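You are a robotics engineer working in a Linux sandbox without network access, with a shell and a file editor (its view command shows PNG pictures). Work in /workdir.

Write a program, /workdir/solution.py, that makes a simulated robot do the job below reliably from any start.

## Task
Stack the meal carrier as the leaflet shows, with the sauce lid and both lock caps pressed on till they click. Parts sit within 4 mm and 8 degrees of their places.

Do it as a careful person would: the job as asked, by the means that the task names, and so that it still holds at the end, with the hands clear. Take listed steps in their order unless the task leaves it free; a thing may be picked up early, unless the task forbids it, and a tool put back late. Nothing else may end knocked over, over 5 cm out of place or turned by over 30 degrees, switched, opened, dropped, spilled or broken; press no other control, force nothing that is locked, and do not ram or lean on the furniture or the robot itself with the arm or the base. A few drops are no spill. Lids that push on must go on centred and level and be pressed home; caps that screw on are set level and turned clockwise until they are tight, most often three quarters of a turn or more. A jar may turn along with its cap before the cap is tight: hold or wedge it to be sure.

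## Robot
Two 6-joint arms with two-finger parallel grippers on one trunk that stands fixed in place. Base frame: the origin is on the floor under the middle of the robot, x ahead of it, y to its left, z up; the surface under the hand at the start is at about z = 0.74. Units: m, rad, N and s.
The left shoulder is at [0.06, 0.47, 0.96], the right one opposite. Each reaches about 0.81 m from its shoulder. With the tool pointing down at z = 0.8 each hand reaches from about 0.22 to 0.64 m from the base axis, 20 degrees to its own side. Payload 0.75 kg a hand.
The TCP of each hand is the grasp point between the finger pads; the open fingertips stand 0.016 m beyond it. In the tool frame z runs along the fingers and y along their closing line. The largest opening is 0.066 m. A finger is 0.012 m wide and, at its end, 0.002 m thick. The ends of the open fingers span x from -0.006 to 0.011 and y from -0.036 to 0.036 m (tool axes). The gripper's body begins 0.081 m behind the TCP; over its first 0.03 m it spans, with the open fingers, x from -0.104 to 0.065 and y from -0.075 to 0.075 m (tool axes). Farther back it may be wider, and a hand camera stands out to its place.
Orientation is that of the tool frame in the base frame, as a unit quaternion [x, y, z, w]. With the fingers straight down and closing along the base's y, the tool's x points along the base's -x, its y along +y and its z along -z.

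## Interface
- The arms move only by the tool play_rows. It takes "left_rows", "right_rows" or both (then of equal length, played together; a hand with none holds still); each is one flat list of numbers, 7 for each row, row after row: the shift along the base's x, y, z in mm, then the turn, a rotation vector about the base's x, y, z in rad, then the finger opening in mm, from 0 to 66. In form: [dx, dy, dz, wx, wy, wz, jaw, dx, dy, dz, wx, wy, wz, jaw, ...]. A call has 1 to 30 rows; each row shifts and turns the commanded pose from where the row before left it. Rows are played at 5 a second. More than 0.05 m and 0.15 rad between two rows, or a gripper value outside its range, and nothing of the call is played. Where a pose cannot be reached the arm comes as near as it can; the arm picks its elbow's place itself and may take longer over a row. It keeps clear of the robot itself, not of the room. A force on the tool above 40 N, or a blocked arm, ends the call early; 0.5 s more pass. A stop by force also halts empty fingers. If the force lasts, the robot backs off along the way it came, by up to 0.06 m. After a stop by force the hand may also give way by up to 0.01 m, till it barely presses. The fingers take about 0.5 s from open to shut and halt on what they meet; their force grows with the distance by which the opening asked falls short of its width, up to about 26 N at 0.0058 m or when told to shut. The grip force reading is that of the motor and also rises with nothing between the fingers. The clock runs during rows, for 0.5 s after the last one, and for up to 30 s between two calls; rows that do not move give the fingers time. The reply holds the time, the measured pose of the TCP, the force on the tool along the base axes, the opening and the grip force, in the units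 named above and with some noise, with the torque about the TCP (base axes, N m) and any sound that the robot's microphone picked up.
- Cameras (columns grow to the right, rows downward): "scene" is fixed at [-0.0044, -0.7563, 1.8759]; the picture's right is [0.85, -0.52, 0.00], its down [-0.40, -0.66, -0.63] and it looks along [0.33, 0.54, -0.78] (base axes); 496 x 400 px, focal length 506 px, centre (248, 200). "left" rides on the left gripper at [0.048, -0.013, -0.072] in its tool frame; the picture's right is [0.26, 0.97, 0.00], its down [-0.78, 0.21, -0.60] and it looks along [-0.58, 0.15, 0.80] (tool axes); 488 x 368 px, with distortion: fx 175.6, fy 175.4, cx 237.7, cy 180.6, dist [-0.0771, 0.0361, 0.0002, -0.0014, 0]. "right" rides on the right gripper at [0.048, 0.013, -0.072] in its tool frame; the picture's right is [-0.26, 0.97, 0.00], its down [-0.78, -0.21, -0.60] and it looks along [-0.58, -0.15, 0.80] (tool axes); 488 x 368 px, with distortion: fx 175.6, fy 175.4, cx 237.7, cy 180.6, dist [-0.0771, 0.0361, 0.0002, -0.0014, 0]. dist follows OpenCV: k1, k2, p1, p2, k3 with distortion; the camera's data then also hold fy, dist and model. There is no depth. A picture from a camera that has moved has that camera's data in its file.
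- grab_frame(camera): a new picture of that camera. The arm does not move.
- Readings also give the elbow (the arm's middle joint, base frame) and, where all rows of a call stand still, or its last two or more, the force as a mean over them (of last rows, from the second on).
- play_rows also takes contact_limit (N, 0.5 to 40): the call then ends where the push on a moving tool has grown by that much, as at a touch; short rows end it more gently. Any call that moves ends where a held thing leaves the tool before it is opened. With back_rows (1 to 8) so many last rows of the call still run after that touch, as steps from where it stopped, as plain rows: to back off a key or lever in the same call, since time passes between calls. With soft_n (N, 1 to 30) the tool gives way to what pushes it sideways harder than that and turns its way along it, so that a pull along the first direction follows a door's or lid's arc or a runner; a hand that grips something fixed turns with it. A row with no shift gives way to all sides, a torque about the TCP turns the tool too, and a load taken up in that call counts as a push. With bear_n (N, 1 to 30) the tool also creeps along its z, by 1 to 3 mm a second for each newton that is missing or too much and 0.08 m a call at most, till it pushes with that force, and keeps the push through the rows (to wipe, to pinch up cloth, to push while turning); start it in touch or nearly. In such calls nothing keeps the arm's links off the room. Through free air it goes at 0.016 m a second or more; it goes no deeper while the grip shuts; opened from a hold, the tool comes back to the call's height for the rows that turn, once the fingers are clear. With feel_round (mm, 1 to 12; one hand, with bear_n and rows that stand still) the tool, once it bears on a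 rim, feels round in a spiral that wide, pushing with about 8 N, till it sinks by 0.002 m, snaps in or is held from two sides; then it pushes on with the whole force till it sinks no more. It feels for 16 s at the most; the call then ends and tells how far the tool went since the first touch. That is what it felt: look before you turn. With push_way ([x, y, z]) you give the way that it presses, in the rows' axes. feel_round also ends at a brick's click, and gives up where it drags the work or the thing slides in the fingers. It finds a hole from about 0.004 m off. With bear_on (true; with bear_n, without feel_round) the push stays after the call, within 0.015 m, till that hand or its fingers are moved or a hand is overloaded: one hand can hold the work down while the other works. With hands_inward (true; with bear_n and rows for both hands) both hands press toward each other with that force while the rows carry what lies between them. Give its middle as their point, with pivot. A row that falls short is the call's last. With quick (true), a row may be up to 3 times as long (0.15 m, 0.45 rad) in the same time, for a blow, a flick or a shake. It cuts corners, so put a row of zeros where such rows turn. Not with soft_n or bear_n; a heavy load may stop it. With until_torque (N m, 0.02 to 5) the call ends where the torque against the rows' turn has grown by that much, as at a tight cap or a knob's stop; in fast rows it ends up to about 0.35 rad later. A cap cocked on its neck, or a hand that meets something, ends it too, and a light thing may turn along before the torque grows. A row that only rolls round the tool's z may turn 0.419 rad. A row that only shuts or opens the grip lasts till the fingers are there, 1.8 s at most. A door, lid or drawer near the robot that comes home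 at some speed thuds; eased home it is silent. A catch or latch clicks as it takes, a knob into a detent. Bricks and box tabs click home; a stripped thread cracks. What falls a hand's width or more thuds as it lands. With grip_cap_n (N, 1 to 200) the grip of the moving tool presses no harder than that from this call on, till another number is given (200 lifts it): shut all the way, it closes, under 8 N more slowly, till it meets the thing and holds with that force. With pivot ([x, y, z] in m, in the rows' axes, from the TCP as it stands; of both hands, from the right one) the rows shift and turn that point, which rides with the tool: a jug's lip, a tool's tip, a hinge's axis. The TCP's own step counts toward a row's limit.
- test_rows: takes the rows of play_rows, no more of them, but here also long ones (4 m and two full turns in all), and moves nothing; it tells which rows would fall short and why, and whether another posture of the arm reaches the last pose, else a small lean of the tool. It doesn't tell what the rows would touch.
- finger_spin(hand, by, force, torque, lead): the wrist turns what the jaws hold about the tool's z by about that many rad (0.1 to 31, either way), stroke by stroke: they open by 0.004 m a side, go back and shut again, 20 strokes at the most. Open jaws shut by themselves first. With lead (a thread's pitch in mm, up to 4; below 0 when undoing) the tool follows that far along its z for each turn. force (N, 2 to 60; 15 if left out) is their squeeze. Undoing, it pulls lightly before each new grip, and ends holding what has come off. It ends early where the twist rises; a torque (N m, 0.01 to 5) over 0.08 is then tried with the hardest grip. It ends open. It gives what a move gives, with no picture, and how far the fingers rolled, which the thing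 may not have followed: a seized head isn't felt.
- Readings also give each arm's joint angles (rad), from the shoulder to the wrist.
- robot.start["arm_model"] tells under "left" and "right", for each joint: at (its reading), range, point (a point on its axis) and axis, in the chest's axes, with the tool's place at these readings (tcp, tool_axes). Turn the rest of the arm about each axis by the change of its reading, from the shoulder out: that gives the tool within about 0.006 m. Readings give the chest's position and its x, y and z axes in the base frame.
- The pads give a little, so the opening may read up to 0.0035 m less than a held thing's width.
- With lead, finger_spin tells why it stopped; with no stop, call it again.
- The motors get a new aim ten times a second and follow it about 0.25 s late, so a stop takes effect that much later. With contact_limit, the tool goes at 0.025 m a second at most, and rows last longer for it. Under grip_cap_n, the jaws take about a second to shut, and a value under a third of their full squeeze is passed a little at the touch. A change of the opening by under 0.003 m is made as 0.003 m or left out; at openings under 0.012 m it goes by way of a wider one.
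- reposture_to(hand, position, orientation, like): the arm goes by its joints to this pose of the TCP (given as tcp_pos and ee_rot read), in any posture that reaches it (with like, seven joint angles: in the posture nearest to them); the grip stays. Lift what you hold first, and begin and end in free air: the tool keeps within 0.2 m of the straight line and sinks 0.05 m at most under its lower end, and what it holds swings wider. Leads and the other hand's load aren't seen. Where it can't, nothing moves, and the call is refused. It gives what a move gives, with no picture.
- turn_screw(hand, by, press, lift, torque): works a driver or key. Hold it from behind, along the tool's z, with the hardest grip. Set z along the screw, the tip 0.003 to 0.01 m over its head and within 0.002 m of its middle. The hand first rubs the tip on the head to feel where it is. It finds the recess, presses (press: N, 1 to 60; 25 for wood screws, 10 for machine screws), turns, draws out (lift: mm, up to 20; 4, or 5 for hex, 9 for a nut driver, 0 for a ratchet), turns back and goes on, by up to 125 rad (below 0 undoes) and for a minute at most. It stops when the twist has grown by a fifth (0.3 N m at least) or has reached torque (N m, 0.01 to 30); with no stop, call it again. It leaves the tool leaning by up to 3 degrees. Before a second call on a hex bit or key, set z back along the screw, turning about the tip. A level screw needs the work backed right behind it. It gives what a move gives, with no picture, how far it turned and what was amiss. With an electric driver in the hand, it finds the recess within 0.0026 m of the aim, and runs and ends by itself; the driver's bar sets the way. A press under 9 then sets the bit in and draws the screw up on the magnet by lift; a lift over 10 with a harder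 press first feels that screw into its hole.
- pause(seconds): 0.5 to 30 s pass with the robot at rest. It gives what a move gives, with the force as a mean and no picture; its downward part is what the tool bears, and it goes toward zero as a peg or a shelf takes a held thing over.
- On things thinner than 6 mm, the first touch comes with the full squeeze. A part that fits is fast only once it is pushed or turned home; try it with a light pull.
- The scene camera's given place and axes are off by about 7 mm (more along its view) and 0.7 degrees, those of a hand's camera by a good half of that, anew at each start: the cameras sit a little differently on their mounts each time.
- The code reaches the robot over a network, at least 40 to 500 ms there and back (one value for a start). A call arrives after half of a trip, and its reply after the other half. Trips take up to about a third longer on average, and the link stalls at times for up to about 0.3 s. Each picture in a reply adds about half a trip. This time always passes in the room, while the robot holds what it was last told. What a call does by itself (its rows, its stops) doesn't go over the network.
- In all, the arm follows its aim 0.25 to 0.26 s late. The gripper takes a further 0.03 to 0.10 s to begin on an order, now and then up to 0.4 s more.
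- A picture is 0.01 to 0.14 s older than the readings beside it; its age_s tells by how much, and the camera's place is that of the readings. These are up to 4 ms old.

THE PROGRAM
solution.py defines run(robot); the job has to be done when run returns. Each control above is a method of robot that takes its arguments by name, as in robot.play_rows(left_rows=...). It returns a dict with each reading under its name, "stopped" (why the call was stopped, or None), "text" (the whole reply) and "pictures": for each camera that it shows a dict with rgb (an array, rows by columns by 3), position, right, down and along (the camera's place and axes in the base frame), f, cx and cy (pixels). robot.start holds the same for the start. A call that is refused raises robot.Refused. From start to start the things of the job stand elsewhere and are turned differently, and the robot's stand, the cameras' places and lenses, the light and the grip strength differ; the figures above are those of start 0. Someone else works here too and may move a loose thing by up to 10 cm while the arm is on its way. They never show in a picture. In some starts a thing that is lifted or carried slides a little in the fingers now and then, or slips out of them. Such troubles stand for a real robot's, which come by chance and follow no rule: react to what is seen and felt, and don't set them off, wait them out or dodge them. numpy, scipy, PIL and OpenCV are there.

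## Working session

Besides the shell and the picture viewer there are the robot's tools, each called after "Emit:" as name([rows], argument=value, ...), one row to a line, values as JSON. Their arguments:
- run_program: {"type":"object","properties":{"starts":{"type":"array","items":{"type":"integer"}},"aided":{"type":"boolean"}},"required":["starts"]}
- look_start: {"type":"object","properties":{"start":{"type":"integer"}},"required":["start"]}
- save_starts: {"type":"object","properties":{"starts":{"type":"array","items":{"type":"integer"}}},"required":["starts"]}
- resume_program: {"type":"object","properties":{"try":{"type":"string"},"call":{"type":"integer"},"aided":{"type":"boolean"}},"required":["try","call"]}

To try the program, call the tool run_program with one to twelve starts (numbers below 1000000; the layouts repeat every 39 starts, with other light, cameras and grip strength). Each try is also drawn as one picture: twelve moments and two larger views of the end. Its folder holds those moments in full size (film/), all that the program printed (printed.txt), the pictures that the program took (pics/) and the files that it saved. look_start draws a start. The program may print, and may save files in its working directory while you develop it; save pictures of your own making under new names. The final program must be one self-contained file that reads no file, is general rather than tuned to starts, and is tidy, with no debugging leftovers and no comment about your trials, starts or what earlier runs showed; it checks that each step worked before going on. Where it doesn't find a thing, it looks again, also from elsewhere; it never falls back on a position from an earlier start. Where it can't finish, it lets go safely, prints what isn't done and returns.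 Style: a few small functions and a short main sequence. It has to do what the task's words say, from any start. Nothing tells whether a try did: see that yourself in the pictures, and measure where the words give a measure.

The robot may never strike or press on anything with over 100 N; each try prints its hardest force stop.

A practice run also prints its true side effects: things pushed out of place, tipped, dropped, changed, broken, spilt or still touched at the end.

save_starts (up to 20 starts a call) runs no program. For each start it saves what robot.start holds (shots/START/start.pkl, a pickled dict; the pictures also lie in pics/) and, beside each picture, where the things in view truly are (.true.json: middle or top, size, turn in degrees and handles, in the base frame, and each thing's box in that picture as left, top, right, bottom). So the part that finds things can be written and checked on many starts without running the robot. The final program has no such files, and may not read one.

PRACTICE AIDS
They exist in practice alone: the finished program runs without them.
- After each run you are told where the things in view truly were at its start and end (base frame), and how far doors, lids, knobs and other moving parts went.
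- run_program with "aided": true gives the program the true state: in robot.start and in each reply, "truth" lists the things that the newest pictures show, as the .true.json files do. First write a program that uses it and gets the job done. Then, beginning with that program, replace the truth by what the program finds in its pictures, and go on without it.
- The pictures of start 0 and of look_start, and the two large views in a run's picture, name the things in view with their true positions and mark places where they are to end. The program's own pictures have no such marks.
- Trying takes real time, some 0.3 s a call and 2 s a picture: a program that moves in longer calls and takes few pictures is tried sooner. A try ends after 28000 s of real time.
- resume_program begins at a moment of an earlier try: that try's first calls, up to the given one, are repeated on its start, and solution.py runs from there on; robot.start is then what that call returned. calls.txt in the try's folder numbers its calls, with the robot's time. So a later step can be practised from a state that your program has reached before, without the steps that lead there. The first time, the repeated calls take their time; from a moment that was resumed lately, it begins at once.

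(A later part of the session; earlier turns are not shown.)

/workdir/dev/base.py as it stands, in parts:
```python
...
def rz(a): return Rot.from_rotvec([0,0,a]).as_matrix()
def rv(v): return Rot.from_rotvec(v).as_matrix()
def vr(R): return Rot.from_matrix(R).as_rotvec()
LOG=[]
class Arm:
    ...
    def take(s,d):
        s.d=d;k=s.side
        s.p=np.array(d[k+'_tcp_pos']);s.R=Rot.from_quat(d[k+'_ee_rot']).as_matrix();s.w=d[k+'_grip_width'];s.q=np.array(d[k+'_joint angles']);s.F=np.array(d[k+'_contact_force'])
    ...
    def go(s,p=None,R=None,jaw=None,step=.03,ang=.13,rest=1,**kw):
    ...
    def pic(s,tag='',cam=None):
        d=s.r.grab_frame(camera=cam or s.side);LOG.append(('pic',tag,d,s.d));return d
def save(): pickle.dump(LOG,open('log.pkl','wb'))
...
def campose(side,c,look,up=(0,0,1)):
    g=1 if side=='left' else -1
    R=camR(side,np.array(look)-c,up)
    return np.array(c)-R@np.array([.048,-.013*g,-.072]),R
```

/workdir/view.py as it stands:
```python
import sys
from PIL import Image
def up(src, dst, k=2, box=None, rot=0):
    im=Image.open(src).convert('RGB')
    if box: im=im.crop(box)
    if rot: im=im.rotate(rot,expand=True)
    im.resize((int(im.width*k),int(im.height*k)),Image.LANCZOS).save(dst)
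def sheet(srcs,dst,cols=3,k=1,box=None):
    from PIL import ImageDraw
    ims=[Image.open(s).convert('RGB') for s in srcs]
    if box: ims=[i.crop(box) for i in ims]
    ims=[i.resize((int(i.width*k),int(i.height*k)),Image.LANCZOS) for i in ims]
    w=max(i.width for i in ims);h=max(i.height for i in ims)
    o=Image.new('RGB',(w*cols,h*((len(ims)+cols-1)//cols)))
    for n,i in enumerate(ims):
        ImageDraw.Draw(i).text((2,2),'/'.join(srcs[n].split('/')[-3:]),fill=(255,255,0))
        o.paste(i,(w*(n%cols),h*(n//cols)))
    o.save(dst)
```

```bash
cd /workdir; python3 - <<'E'
import pickle,numpy as np
np.set_printoptions(precision=4,suppress=True,linewidth=200)
from scipy.spatial.transform import Rotation as Rot
for i in (0,1,5):
  d=pickle.load(open(f'shots/{i}/start.pkl','rb'))
  for s in ('left','right'):
    m=d['arm_model'][s]
    P=np.array(m['point']+[m['tcp']]);A=np.array(m['axis']);T=np.array(m['tool_axes']).T
    for j in range(7):
        if j==2: continue
        R=Rot.from_rotvec(-A[j]/np.linalg.norm(A[j])*m['at'][j]).as_matrix()
        P[j+1:]=(P[j+1:]-P[j])@R.T+P[j];A[j+1:]=A[j+1:]@R.T;T=R@T
    print(s);print(np.hstack([P[:7],A]),P[7]);print(T)
E
```

```text
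left
[[ 0.06    0.47   -0.048   0.      0.     -1.    ]
 [ 0.06    0.47    0.     -0.0001  1.      0.    ]
 [ 0.06    0.47    0.      0.      0.      0.    ]
 [ 0.1195  0.47    0.3    -0.0001  1.      0.    ]
 [ 0.1196  0.47    0.5     0.0001  0.0001 -1.    ]
 [ 0.1195  0.47    0.6    -0.0002  1.      0.0001]
 [ 0.1195  0.47    0.7048  0.0001  0.0001 -1.    ]] [0.1195 0.4699 0.7998]
[[ 1.      0.0007 -0.0009]
 [-0.0007  1.     -0.0001]
 [ 0.001   0.      1.    ]]
right
[[ 0.06   -0.47   -0.0481  0.      0.      1.    ]
 [ 0.06   -0.47    0.      0.0001  1.      0.    ]
 [ 0.06   -0.47    0.      0.      0.      0.    ]
 [ 0.1196 -0.47    0.3     0.0001  1.      0.    ]
 [ 0.1197 -0.4699  0.5     0.      0.      1.    ]
 [ 0.1196 -0.47    0.5999  0.0001  1.     -0.    ]
 [ 0.1195 -0.47    0.7047 -0.      0.0001  1.    ]] [ 0.1195 -0.47    0.7997]
[[ 1.     -0.0007 -0.0008]
 [ 0.0007  1.      0.0001]
 [ 0.0009 -0.      1.    ]]
left
[[ 0.06    0.47   -0.0481  0.      0.     -1.    ]
 [ 0.06    0.47    0.      0.0001  1.      0.    ]
 [ 0.06    0.47    0.      0.      0.      0.    ]
 [ 0.1195  0.47    0.3     0.0001  1.      0.    ]
 [ 0.1195  0.47    0.5001  0.     -0.0001 -1.    ]
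 [ 0.1195  0.47    0.6     0.0001  1.      0.    ]
 [ 0.1195  0.47    0.7047  0.0001 -0.0001 -1.    ]] [0.1194 0.47   0.7997]
[[ 1.      0.0008 -0.0009]
 [-0.0009  1.      0.0001]
 [ 0.0008 -0.      1.    ]]
right
[[ 0.06   -0.47   -0.048   0.      0.      1.    ]
 [ 0.06   -0.47    0.      0.0001  1.      0.    ]
 [ 0.06   -0.47    0.      0.      0.      0.    ]
 [ 0.1195 -0.47    0.3     0.0001  1.     -0.    ]
 [ 0.1196 -0.47    0.5    -0.0001  0.      1.0001]
 [ 0.1196 -0.4701  0.6     0.0001  1.     -0.    ]
 [ 0.1196 -0.4701  0.7048 -0.      0.0001  1.    ]] [ 0.1195 -0.47    0.7997]
[[ 1.     -0.0007 -0.0008]
 [ 0.0007  1.      0.0001]
 [ 0.0008 -0.0001  1.    ]]
left
[[ 0.06    0.47   -0.048   0.      0.     -1.    ]
 [ 0.06    0.47   -0.      0.      1.      0.    ]
 [ 0.06    0.47   -0.      0.      0.      0.    ]
 [ 0.1195  0.47    0.3     0.      1.     -0.    ]
 [ 0.1195  0.47    0.5    -0.0001 -0.     -1.    ]
 [ 0.1196  0.47    0.6    -0.      1.     -0.0001]
 [ 0.1196  0.47    0.7048  0.     -0.0001 -1.    ]] [0.1195 0.47   0.7998]
[[ 1.      0.0008 -0.0008]
 [-0.0008  1.      0.0001]
 [ 0.0008 -0.0001  1.    ]]
right
[[ 0.06   -0.47   -0.048   0.      0.      1.    ]
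 [ 0.06   -0.47    0.      0.0001  1.      0.    ]
 [ 0.06   -0.47    0.      0.      0.      0.    ]
 [ 0.1195 -0.47    0.3     0.0001  1.     -0.    ]
 [ 0.1195 -0.47    0.5    -0.      0.      1.    ]
 [ 0.1195 -0.4699  0.6    -0.      1.     -0.0001]
 [ 0.1195 -0.4699  0.7047  0.      0.0001  1.    ]] [ 0.1194 -0.47    0.7997]
[[ 1.     -0.0008 -0.0008]
 [ 0.0008  1.      0.0001]
 [ 0.0008 -0.      1.    ]]
```

```bash
cd /workdir; cat >> dev/base.py <<'E'
SH={'left':np.array([.06,.47,.96]),'right':np.array([.06,-.47,.96])}
def ry(a): return rv([0,a,0])
def ik(side,p,R):
    g=-1 if side=='left' else 1
    W=np.array(p)-.2*R[:,2]-SH[side];D=np.linalg.norm(W);L1,L2,a0=.30584,.3,.1958
    c=(D*D-L1*L1-L2*L2)/(2*L1*L2)
    if c>1: return None
    b=np.arccos(c);az=np.arctan2(W[1],W[0]);t=np.arctan2(np.hypot(W[0],W[1]),W[2])
    q2=t-np.arctan2(L2*np.sin(b),L1+L2*np.cos(b))-a0;q4=b+a0
    M=(rz(az)@ry(q2+q4)).T@R
    q5,q6,q7=Rot.from_matrix(M).as_euler('ZYZ')
    return np.array([g*az,q2,0,q4,g*q5,q6,g*q7])
def tool(side,p,tilt,roll):
    "tool leaning outward (away from the shoulder) by tilt, rolled by roll (0: camera on the shoulder's side)"
    d=np.array(p)-SH[side];az=np.arctan2(d[1],d[0])
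    return rz(az)@ry(np.pi-np.radians(tilt))@rz(np.radians(roll))
def jump(a,p,R):
    q=ik(a.side,p,R)
    if q is None: print('NO IK',p);return
    try: d=a.r.reposture_to(hand=a.side,position=[float(x) for x in p],orientation=[float(x) for x in Rot.from_matrix(R).as_quat()],like=[float(x) for x in q])
    except Exception as e: print('REFUSED',e);return
    a.take(d);a.cp=np.array(p,float);a.cR=R;LOG.append(('jump',a.side,d))
    print(a.side,'t',d['clock'],'jump',p,'err',(a.p-p)*1000,np.degrees(vr(a.R@R.T)),'q',a.q,q,d['stopped'])
def aim(side,c,look,flip=False):
    c=np.array(c,float);d=c-SH[side];d[2]=0;d/=np.linalg.norm(d)
    return campose(side,c,look,up=(d+[0,0,.3])*(-1 if flip else 1))
E
cat > dev/e1.py <<'E'
def run(robot):
    L=Arm(robot,'left');R=Arm(robot,'right')
    R.go([.3,-.45,1.05])
    p,Q=campose('left',np.array([.56,.12,1.07]),[.76,.06,.89],up=(0,0,-1));jump(L,p+[-.05,.05,.05],Q);L.go(p,Q);L.pic()
    for y in (.18,.06,-.03):
        p,Q=campose('left',np.array([.625,y+.03,1.02]),[.76,y,.92],up=(0,0,-1));print(ik('left',p,Q));L.go(p,Q);L.pic()
    p,Q=campose('left',np.array([.58,.19,.93]),[.7,.14,.81],up=(0,0,-1));print(ik('left',p,Q));L.go(p+[0,0,.1],Q);L.go(p,Q);L.pic()
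    L.go(L.cp+[-.05,.05,.1])
    for c,l in (([.535,.222,.93],[.535,.222,.75]),([.328,.234,.93],[.328,.234,.75]),([.364,.036,.90],[.364,.036,.75])):
        p,Q=aim('left',c,l,True);print(ik('left',p,Q));L.go(p+[0,0,.05],Q);L.go(p,Q);L.pic()
    L.go(L.cp+[0,0,.1])
    L.go([.35,.3,1.0])
    for c,l in (([.6,-.316,.90],[.6,-.316,.75]),([.35,-.41,.88],[.35,-.41,.75]),([.325,-.267,.88],[.325,-.267,.75])):
        p,Q=aim('right',c,l,True)
        if c[0]==.6: jump(R,p+[-.05,0,.08],Q)
        print(ik('right',p,Q));R.go(p+[0,0,.05],Q);R.go(p,Q);R.pic()
    save()
E
cat dev/base.py dev/e1.py > solution.py
```

```text
(no output)
```

Emit:
run_program(starts=[0])

```text
start 0: the program ran to its end; ended at 58 s after 35 calls; force stops 0; side effects: none; picture: runs/005_start0/film.png
truly, at the start (base frame, m): carrier frame middle [0.535, 0.021, 0.839], turned 15.0 degrees; blue carrier pot middle [0.328, 0.234, 0.767], turned -77.0 degrees; yellow carrier pot middle [0.535, 0.222, 0.767], turned -124.0 degrees; red carrier pot middle [0.518, 0.421, 0.767], turned 176.0 degrees; carrier lid middle [0.312, -0.123, 0.748], turned -87.0 degrees; carrier lid middle [0.579, -0.147, 0.748], turned 0.0 degrees; carrier lid middle [0.325, -0.267, 0.748], turned 4.0 degrees; pot divider middle [0.604, -0.316, 0.766], turned -60.0 degrees; sauce tub middle [0.318, -0.412, 0.754], turned 57.0 degrees; carrier handle middle [0.364, 0.036, 0.762], turned -65.0 degrees; sauce lid middle [0.539, -0.292, 0.754], turned 122.0 degrees; lock cap middle [0.481, -0.113, 0.75], turned -116.0 degrees; lock cap middle [0.396, -0.422, 0.75], turned 42.0 degrees; meal carrier leaflet middle [0.764, 0.06, 0.873], turned -87.0 degrees
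truly, at the end (base frame, m): carrier frame middle [0.567, -0.003, 0.839], turned -27.0 degrees; blue carrier pot middle [0.3, 0.237, 0.767], turned -77.0 degrees; yellow carrier pot middle [0.412, 0.22, 0.767], turned -147.0 degrees; red carrier pot middle [0.518, 0.421, 0.767], turned 176.0 degrees; carrier lid middle [0.312, -0.123, 0.748], turned -87.0 degrees; carrier lid middle [0.579, -0.147, 0.748], turned 0.0 degrees; carrier lid middle [0.325, -0.267, 0.748], turned 4.0 degrees; pot divider middle [0.533, -0.341, 0.766], turned -47.0 degrees; sauce tub middle [0.318, -0.412, 0.754], turned 57.0 degrees; carrier handle middle [0.364, 0.036, 0.762], turned -65.0 degrees; sauce lid middle [0.465, -0.332, 0.754], turned 135.0 degrees; lock cap middle [0.481, -0.113, 0.75], turned -116.0 degrees; lock cap middle [0.396, -0.422, 0.75], turned 42.0 degrees; drying board middle [0.496, -0.376, 0.751], turned -47.0 degrees; white pizza box lid flap middle [0.4, -0.625, 0.741], turned to 0.0 degrees (shut 90.0, open 0.0)
truly, parts that move: white pizza box lid flap turns from 90 (shut) to 0 (open) degrees: 0 at the start, 0 to 0 on the way, 0 at the end; white pizza box left lid wing turns from 90 (shut) to 0 (open) degrees: 0 at the start, 0 to 0 on the way, 0 at the end
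one []
left t 22.8 go [0.5912 0.2141 0.973 ] err [ 25.935    5.5768 -82.0243] [1.3805 1.7897 0.8571] F [ 3.1 -0.8 -2.8] w 0.066 None []
[0.4809 0.482  0.     1.798  0.0116 0.2208 2.8694]
left t 25.2 go [0.5377 0.2202 0.8926] err [ 24.1479   7.1922 -68.4543] [0.5402 1.1034 0.343 ] F [-2.3  1.2  0.4] w 0.066 None []
left t 26.7 go [0.5377 0.2202 0.8426] err [ 30.7479   5.1922 -53.0543] [-1.2537  0.1728  2.1857] F [-3.7  5.9 13.2] w 0.064 None []
[ 0.7215  0.0651  0.      2.5068  3.1041  0.0711 -0.2236]
left t 30.2 go [0.3301 0.2316 0.8926] err [ 28.2518   8.973  -68.1543] [1.4955 0.8087 0.5101] F [ 2.2 -2.2 -1.8] w 0.066 None []
left t 31.3 go [0.3301 0.2316 0.8426] err [ 28.8518   6.773  -26.1543] [-0.8144  2.0882  3.0509] F [ 0.2 -0.6  0.7] w 0.066 None []
[0.9595 0.535  0.     1.8342 0.0194 0.1316 2.8615]
left t 35.0 go [0.3655 0.0332 0.8626] err [ 24.5712   8.6122 -31.6543] [0.4565 1.6096 0.5739] F [-1.7  2.   1.6] w 0.066 None []
left t 36.4 go [0.3655 0.0332 0.8126] err [ 26.2712   7.7122 -28.2543] [ 1.0556  1.088  -0.0408] F [-0.2  1.5  2.3] w 0.066 None []
left t 38.9 go [0.3655 0.0332 0.9126] err [ 24.5712  11.0122 -46.0543] [ 2.3297  2.0752 -0.0588] F [ 0.9  0.2 -2.3] w 0.066 None []
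left t 42.0 go [0.35 0.3  1.  ] err [ 31.5   4.7 -30.8] [0.7664 1.3207 0.0091] F [ 2.8 -1.7 -0.2] w 0.066 None []
right t 45.2 jump [ 0.553  -0.3148  0.8926] err [-5.6594 -3.1196 -9.1543] [-0.4114  1.2716 -0.1277] q [ 0.309  0.33   0.     1.876 -0.056  0.318  2.958] [ 0.312   0.324   0.      1.8598 -0.0579  0.3178  2.9634] None
[0.2776 0.6099 0.     1.686  0.0125 0.205  2.8685]
right t 46.6 go [ 0.603  -0.3148  0.8626] err [-4.1594 -0.5196 -9.7543] [-0.2551  0.9143  0.0698] F [-3.1 -0.2  0.4] w 0.066 None []
right t 48.2 go [ 0.603  -0.3148  0.8126] err [-1.1594  0.6804 -5.1543] [-0.0737  0.3542 -0.0083] F [0.2 0.1 1.6] w 0.066 None []
[ 0.2034  0.1761  0.      2.7347  3.1347  0.4101 -0.2548]
right t 51.6 go [ 0.353  -0.409   0.8426] err [-2.1413 -1.4981 -5.6543] [-0.0916  1.1867 -0.2693] F [ 1.6  0.6 -1.1] w 0.066 None []
right t 53.1 go [ 0.353  -0.409   0.7926] err [ 0.7587 -0.7981 -3.1543] [-0.0269  0.3401  0.1298] F [0.7 0.4 1.7] w 0.066 None []
[ 0.6532  0.2292  0.      2.6031  3.1333  0.3315 -0.2533]
right t 56.0 go [ 0.3273 -0.2648  0.8426] err [ -3.8051  -6.7209 -10.4543] [-0.8847  1.2734 -0.247 ] F [ 0.6 -1.5 -2.7] w 0.066 None []
right t 57.4 go [ 0.3273 -0.2648  0.7926] err [ 0.5949 -1.5209 -0.7543] [-0.0063  0.2449 -0.1731] F [1.  0.6 0.9] w 0.066 None []
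```

```bash
cd /workdir; head -22 runs/005_start0/printed.txt | cut -c1-220; ls runs/005_start0/pics/*.png; python3 -c "
from view import *
import glob
f=sorted(glob.glob('runs/005_start0/pics/*_left.png'))[1:5]
sheet(f,'v/a.png',2,2)
f=sorted(glob.glob('runs/005_start0/pics/*_left.png'))[5:]+sorted(glob.glob('runs/005_start0/pics/*_right.png'))[1:]
sheet(f,'v/b.png',3,1.3)
"
```

```text
right t 3.4 go [ 0.3  -0.45  1.05] err [-0.7  2.4  6. ] [ 0.9162  0.231  -0.0053] F [ 1.7 -0.5  1. ] w 0.066 None []
left t 7.0 jump [0.5753 0.15   1.0653] err [  1.175   -2.1253 -11.9131] [0.1936 1.1182 0.0204] q [ 0.682  0.354  0.     1.738 -2.363  0.567 -0.916] [ 0.6798  0.3329  0.      1.741  -2.3671  0.5668 -0.9219] None
left t 8.8 go [0.6253 0.1    1.0153] err [  0.275    2.4747 -12.1131] [0.5147 1.1252 0.1969] F [-2.5  3.   0.5] w 0.066 None []
[ 0.485   0.7599  0.      1.4057 -2.7009  0.658  -0.6219]
left t 11.4 go [0.6959 0.1939 0.9713] err [ -0.2143   4.5288 -13.0377] [0.5358 1.5281 0.1495] F [-3.3  1.9  1.5] w 0.066 None []
[ 0.6742  0.9916  0.      0.9404 -2.2189  0.5813 -1.1026]
left t 13.9 go [0.6959 0.0739 0.9713] err [  6.0857  12.6288 -11.8377] [0.5421 1.0072 0.9867] F [-4.5  4.8  1.2] w 0.0658 None []
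None
left t 15.8 go [ 0.6959 -0.0161  0.9713] err [  3.8857  43.2288 -13.7377] [1.0332 0.935  0.4986] F [-3.9  3.5  1.1] w 0.0658 None []
[ 0.5223  0.8268  0.      1.5944 -2.9592  0.7533 -0.381 ]
left t 18.9 go [0.6412 0.1641 0.973 ] err [ -0.965   38.0768 -23.2243] [ 0.9507  1.8633 -0.2088] F [ 2.7 -2.4 -1.4] w 0.066 None []
left t 20.8 go [0.6412 0.1641 0.873 ] err [-5.165  25.1768 19.5757] [ 2.7413 -3.1396 -1.1522] F [-8.8  0.1 24.2] w 0.066 None []
left t 22.8 go [0.5912 0.2141 0.973 ] err [ 25.935    5.5768 -82.0243] [1.3805 1.7897 0.8571] F [ 3.1 -0.8 -2.8] w 0.066 None []
[0.4809 0.482  0.     1.798  0.0116 0.2208 2.8694]
left t 25.2 go [0.5377 0.2202 0.8926] err [ 24.1479   7.1922 -68.4543] [0.5402 1.1034 0.343 ] F [-2.3  1.2  0.4] w 0.066 None []
left t 26.7 go [0.5377 0.2202 0.8426] err [ 30.7479   5.1922 -53.0543] [-1.2537  0.1728  2.1857] F [-3.7  5.9 13.2] w 0.064 None []
[ 0.7215  0.0651  0.      2.5068  3.1041  0.0711 -0.2236]
left t 30.2 go [0.3301 0.2316 0.8926] err [ 28.2518   8.973  -68.1543] [1.4955 0.8087 0.5101] F [ 2.2 -2.2 -1.8] w 0.066 None []
left t 31.3 go [0.3301 0.2316 0.8426] err [ 28.8518   6.773  -26.1543] [-0.8144  2.0882  3.0509] F [ 0.2 -0.6  0.7] w 0.066 None []
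[0.9595 0.535  0.     1.8342 0.0194 0.1316 2.8615]
left t 35.0 go [0.3655 0.0332 0.8626] err [ 24.5712   8.6122 -31.6543] [0.4565 1.6096 0.5739] F [-1.7  2.   1.6] w 0.066 None []
left t 36.4 go [0.3655 0.0332 0.8126] err [ 26.2712   7.7122 -28.2543] [ 1.0556  1.088  -0.0408] F [-0.2  1.5  2.3] w 0.066 None []
runs/005_start0/pics/000_left.png
runs/005_start0/pics/000_right.png
runs/005_start0/pics/000_scene.png
runs/005_start0/pics/005_left.png
runs/005_start0/pics/007_left.png
runs/005_start0/pics/010_left.png
runs/005_start0/pics/012_left.png
runs/005_start0/pics/016_left.png
runs/005_start0/pics/021_left.png
runs/005_start0/pics/024_left.png
runs/005_start0/pics/028_left.png
runs/005_start0/pics/036_right.png
runs/005_start0/pics/039_right.png
runs/005_start0/pics/043_right.png
```

View /workdir/runs/005_start0/film.png

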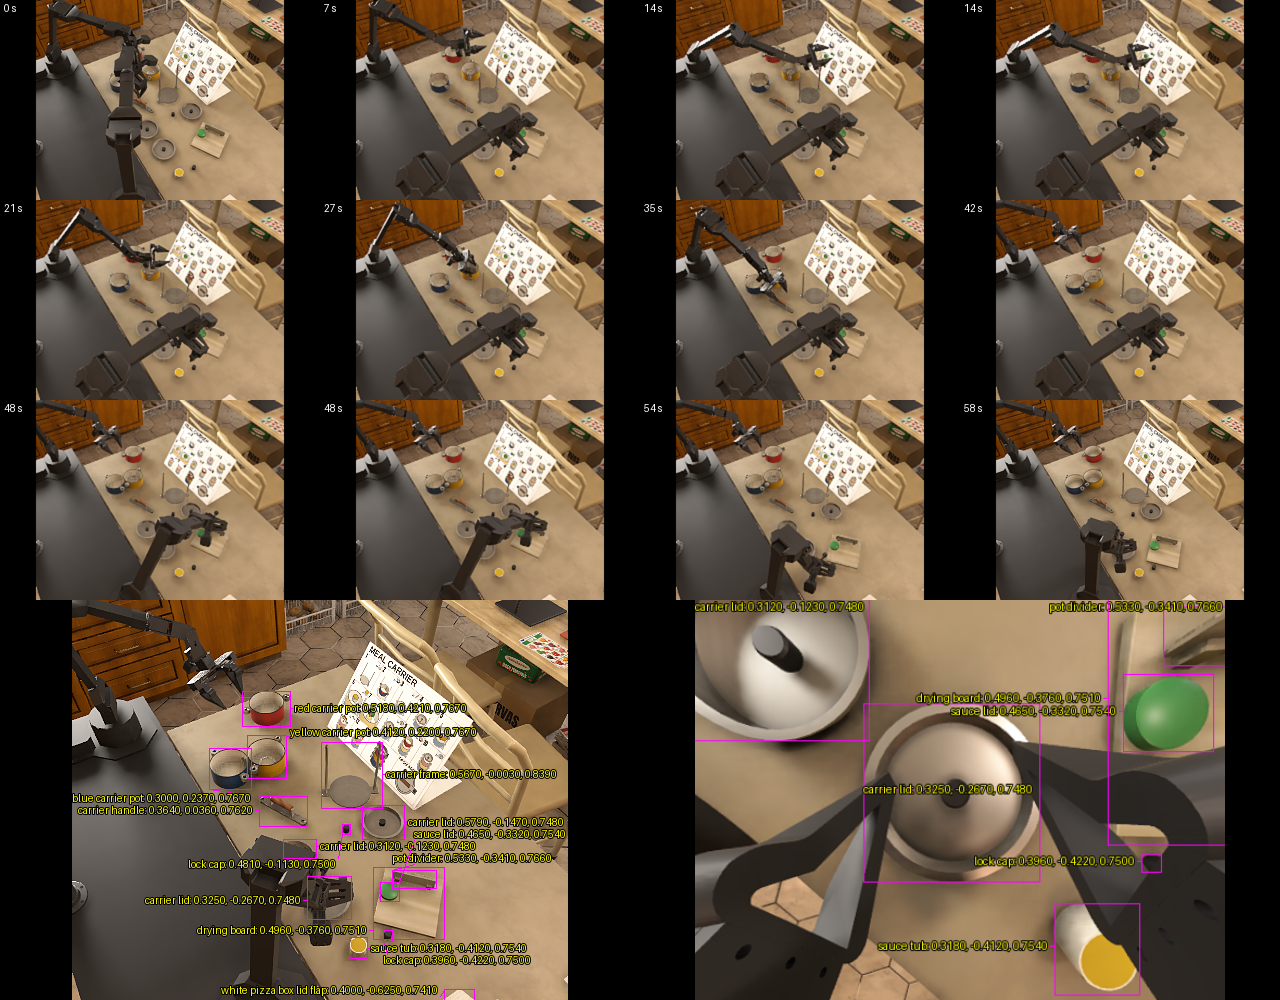

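View /workdir/v/a.png

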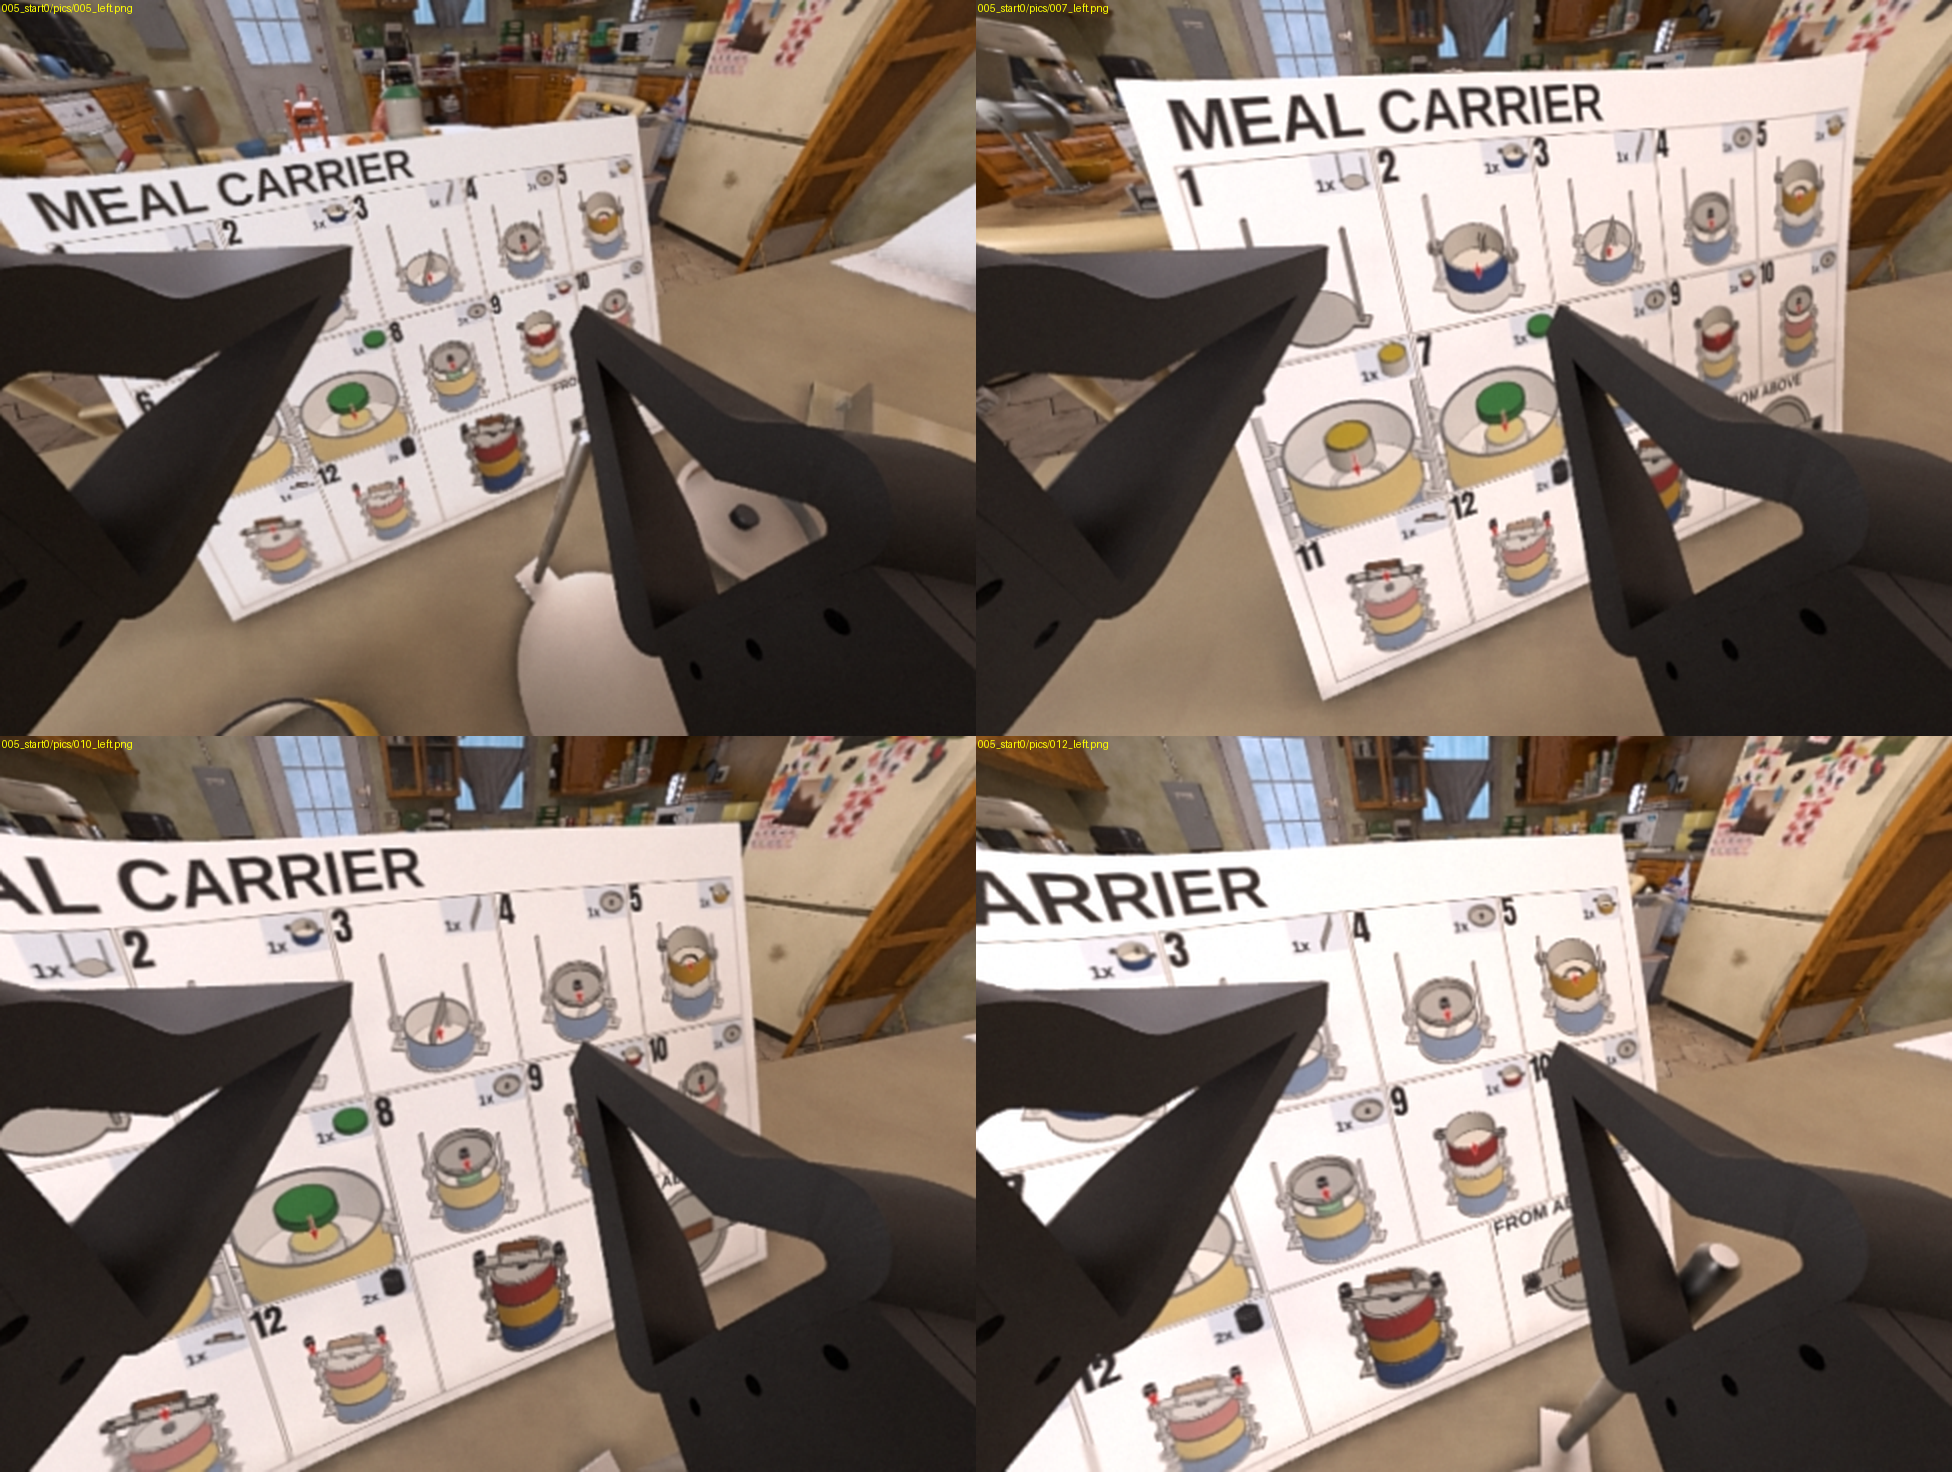

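View /workdir/v/b.png

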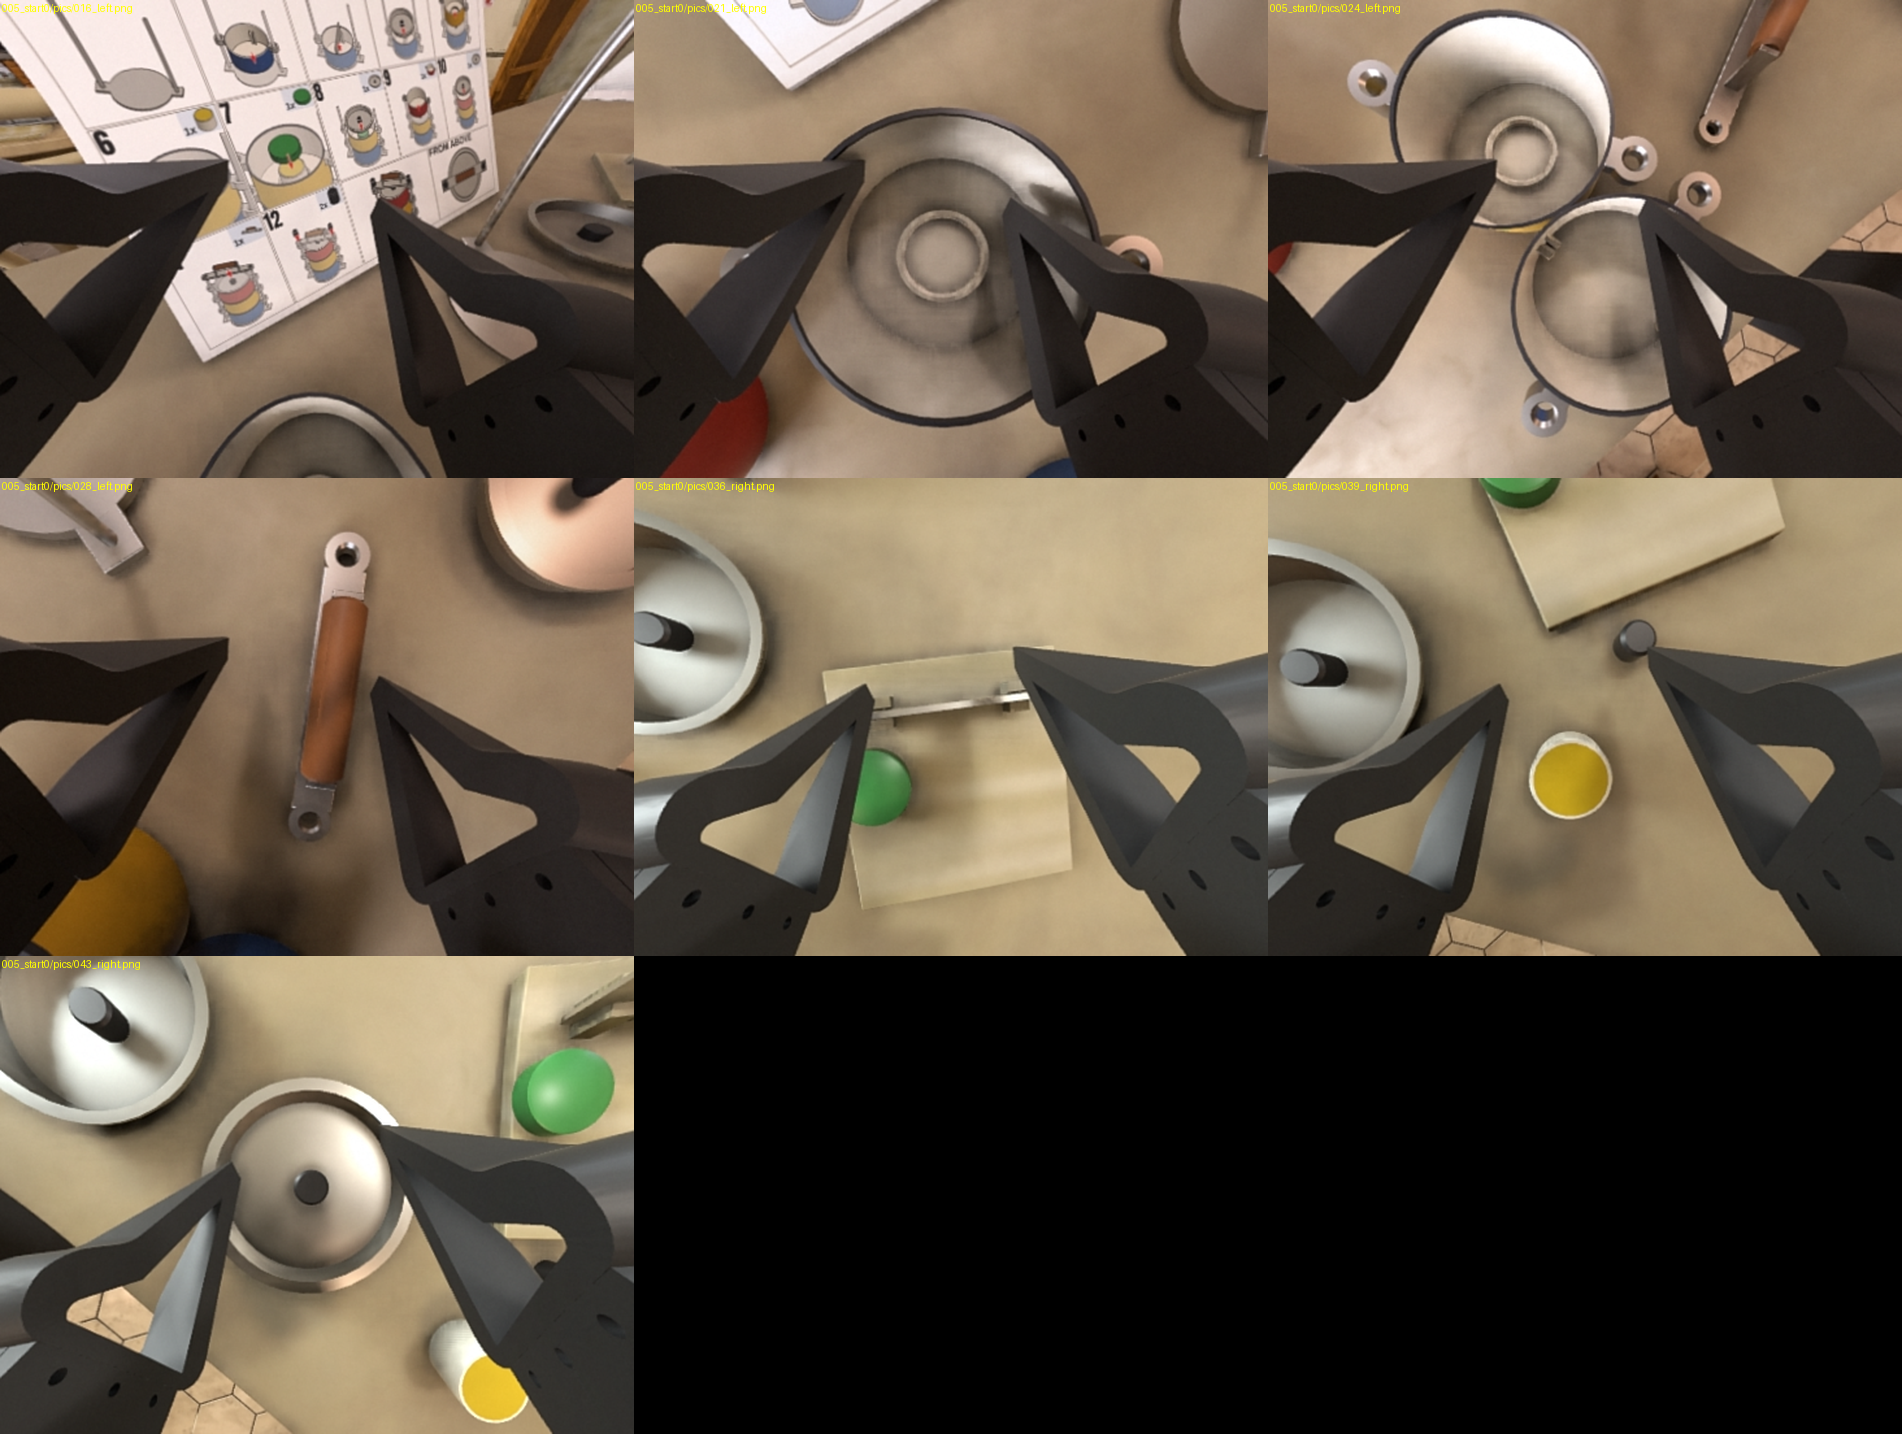

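```bash
cd /workdir; cat > dev/notes.py <<'E'
import pickle,sys
L=pickle.load(open(sys.argv[1]+'/log.pkl','rb'))
std=('clock','left_','right_','chest','taken','left joints allow','right joints allow')
for e in L:
    if e[0] in('rows','jump'):
        d=e[2];x=[l for l in d['text'].split('\n') if not l.startswith(std)]
        if x or d['stopped']: print(d['clock'],e[1],d['stopped'],x, [k for k in d if not k.startswith(std)])
E
python3 dev/notes.py runs/005_start0; python3 - <<'E'
import pickle
L=pickle.load(open('/workdir/runs/005_start0/log.pkl','rb'))
for e in L:
    if e[0]=='rows': d=e[2];s=e[1];print(d['clock'],s,d[s+'_tcp_pos'],d[s+'_joint angles'],d[s+'_contact_force'])
E
cat runs/005_start0/pics/021_left.json
```

```text
15.8 left None ['left hand out of reach, approached as far as the arm can: row 2 (row 2: joint 2 at its end (1 is at the shoulder); short by 0.006 m and 0.0 rad)'] ['stopped', 'text', 'left hand out of reach, approached as far as the arm can', 'pictures']
22.8 left None ['left hand out of reach, approached as far as the arm can: row 3 (row 3: joint 4 at its end (1 is at the shoulder); short by 0.024 m and 0.017 rad)'] ['stopped', 'text', 'left hand out of reach, approached as far as the arm can', 'pictures']
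31.3 left None ['left hand out of reach, approached as far as the arm can: row 1 (row 1: joint 6 at its end (1 is at the shoulder); short by 0.01 m and 0.017 rad)'] ['stopped', 'text', 'left hand out of reach, approached as far as the arm can', 'pictures']
3.4 right [0.2993, -0.4476, 1.056] [0.091, -0.384, 0.0, 1.97, 0.003, 1.567, 0.087] [1.7, -0.5, 1.0]
8.8 left [0.6256, 0.1025, 1.0032] [0.693, 0.63, 0.0, 1.449, -2.323, 0.565, -0.96] [-2.5, 3.0, 0.5]
11.4 left [0.6957, 0.1984, 0.9583] [0.478, 0.768, 0.0, 1.419, -2.704, 0.651, -0.62] [-3.3, 1.9, 1.5]
13.9 left [0.702, 0.0865, 0.9595] [0.654, 1.0, 0.0, 0.953, -2.22, 0.579, -1.098] [-4.5, 4.8, 1.2]
15.8 left [0.6998, 0.0271, 0.9576] [0.735, 1.227, 0.0, 0.501, -1.826, 0.541, -1.55] [-3.9, 3.5, 1.1]
18.9 left [0.6402, 0.2022, 0.9498] [0.447, 0.59, 0.0, 1.703, -3.058, 0.585, -0.326] [2.7, -2.4, -1.4]
20.8 left [0.636, 0.1893, 0.8926] [0.471, 0.757, 0.0, 1.688, -3.06, 0.805, -0.379] [-8.8, 0.1, 24.2]
22.8 left [0.6171, 0.2197, 0.891] [0.442, 0.668, 0.0, 1.827, -3.056, 0.784, -0.323] [3.1, -0.8, -2.8]
25.2 left [0.5618, 0.2274, 0.8241] [0.442, 0.571, 0.0, 1.702, -3.051, -0.251, -0.375] [-2.3, 1.2, 0.4]
26.7 left [0.5684, 0.2254, 0.7895] [0.442, 0.66, 0.0, 1.695, -2.998, -0.138, -0.391] [-3.7, 5.9, 13.2]
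30.2 left [0.3584, 0.2406, 0.8244] [0.634, 0.168, 0.0, 2.44, -0.489, -0.087, -2.986] [2.2, -2.2, -1.8]
31.3 left [0.359, 0.2384, 0.8164] [0.632, 0.202, 0.0, 2.442, -0.4, -0.134, -3.018] [0.2, -0.6, 0.7]
35.0 left [0.3901, 0.0418, 0.8309] [0.895, 0.515, 0.0, 1.775, -2.929, -0.237, -0.501] [-1.7, 2.0, 1.6]
36.4 left [0.3918, 0.0409, 0.7843] [0.897, 0.627, 0.0, 1.772, -2.822, -0.136, -0.627] [-0.2, 1.5, 2.3]
38.9 left [0.3901, 0.0442, 0.8665] [0.895, 0.445, 0.0, 1.738, -3.021, -0.375, -0.426] [0.9, 0.2, -2.3]
42.0 left [0.3815, 0.3047, 0.9692] [0.264, -0.204, 0.0, 2.238, -2.522, -0.716, -1.349] [2.8, -1.7, -0.2]
46.6 right [0.5988, -0.3153, 0.8528] [0.279, 0.52, 0.0, 1.677, 0.007, 0.319, 2.873] [-3.1, -0.2, 0.4]
48.2 right [0.6018, -0.3141, 0.8074] [0.279, 0.621, 0.0, 1.684, 0.012, 0.201, 2.869] [0.2, 0.1, 1.6]
51.6 right [0.3509, -0.4105, 0.8369] [0.197, -0.068, 0.0, 2.717, -0.056, -0.129, 2.936] [1.6, 0.6, -1.1]
53.1 right [0.3538, -0.4098, 0.7894] [0.195, 0.194, 0.0, 2.728, -0.023, -0.415, 2.892] [0.7, 0.4, 1.7]
56.0 right [0.3235, -0.2715, 0.8321] [0.641, 0.033, 0.0, 2.604, -0.073, -0.11, 2.948] [0.6, -1.5, -2.7]
57.4 right [0.3279, -0.2663, 0.7918] [0.646, 0.232, 0.0, 2.604, -0.017, -0.333, 2.894] [1.0, 0.6, 0.9]
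{"position": [0.5669, 0.2278, 0.8778], "right": [-0.4293, -0.9029, 0.0223], "down": [-0.9032, 0.4292, -0.0099], "along": [-0.0007, -0.0244, -0.9997], "f": 175.6, "cx": 237.7, "cy": 180.6, "fy": 175.4, "dist": [-0.0771, 0.0361, 0.0002, -0.0014, 0], "model": "radial", "age_s": 0.033}
```

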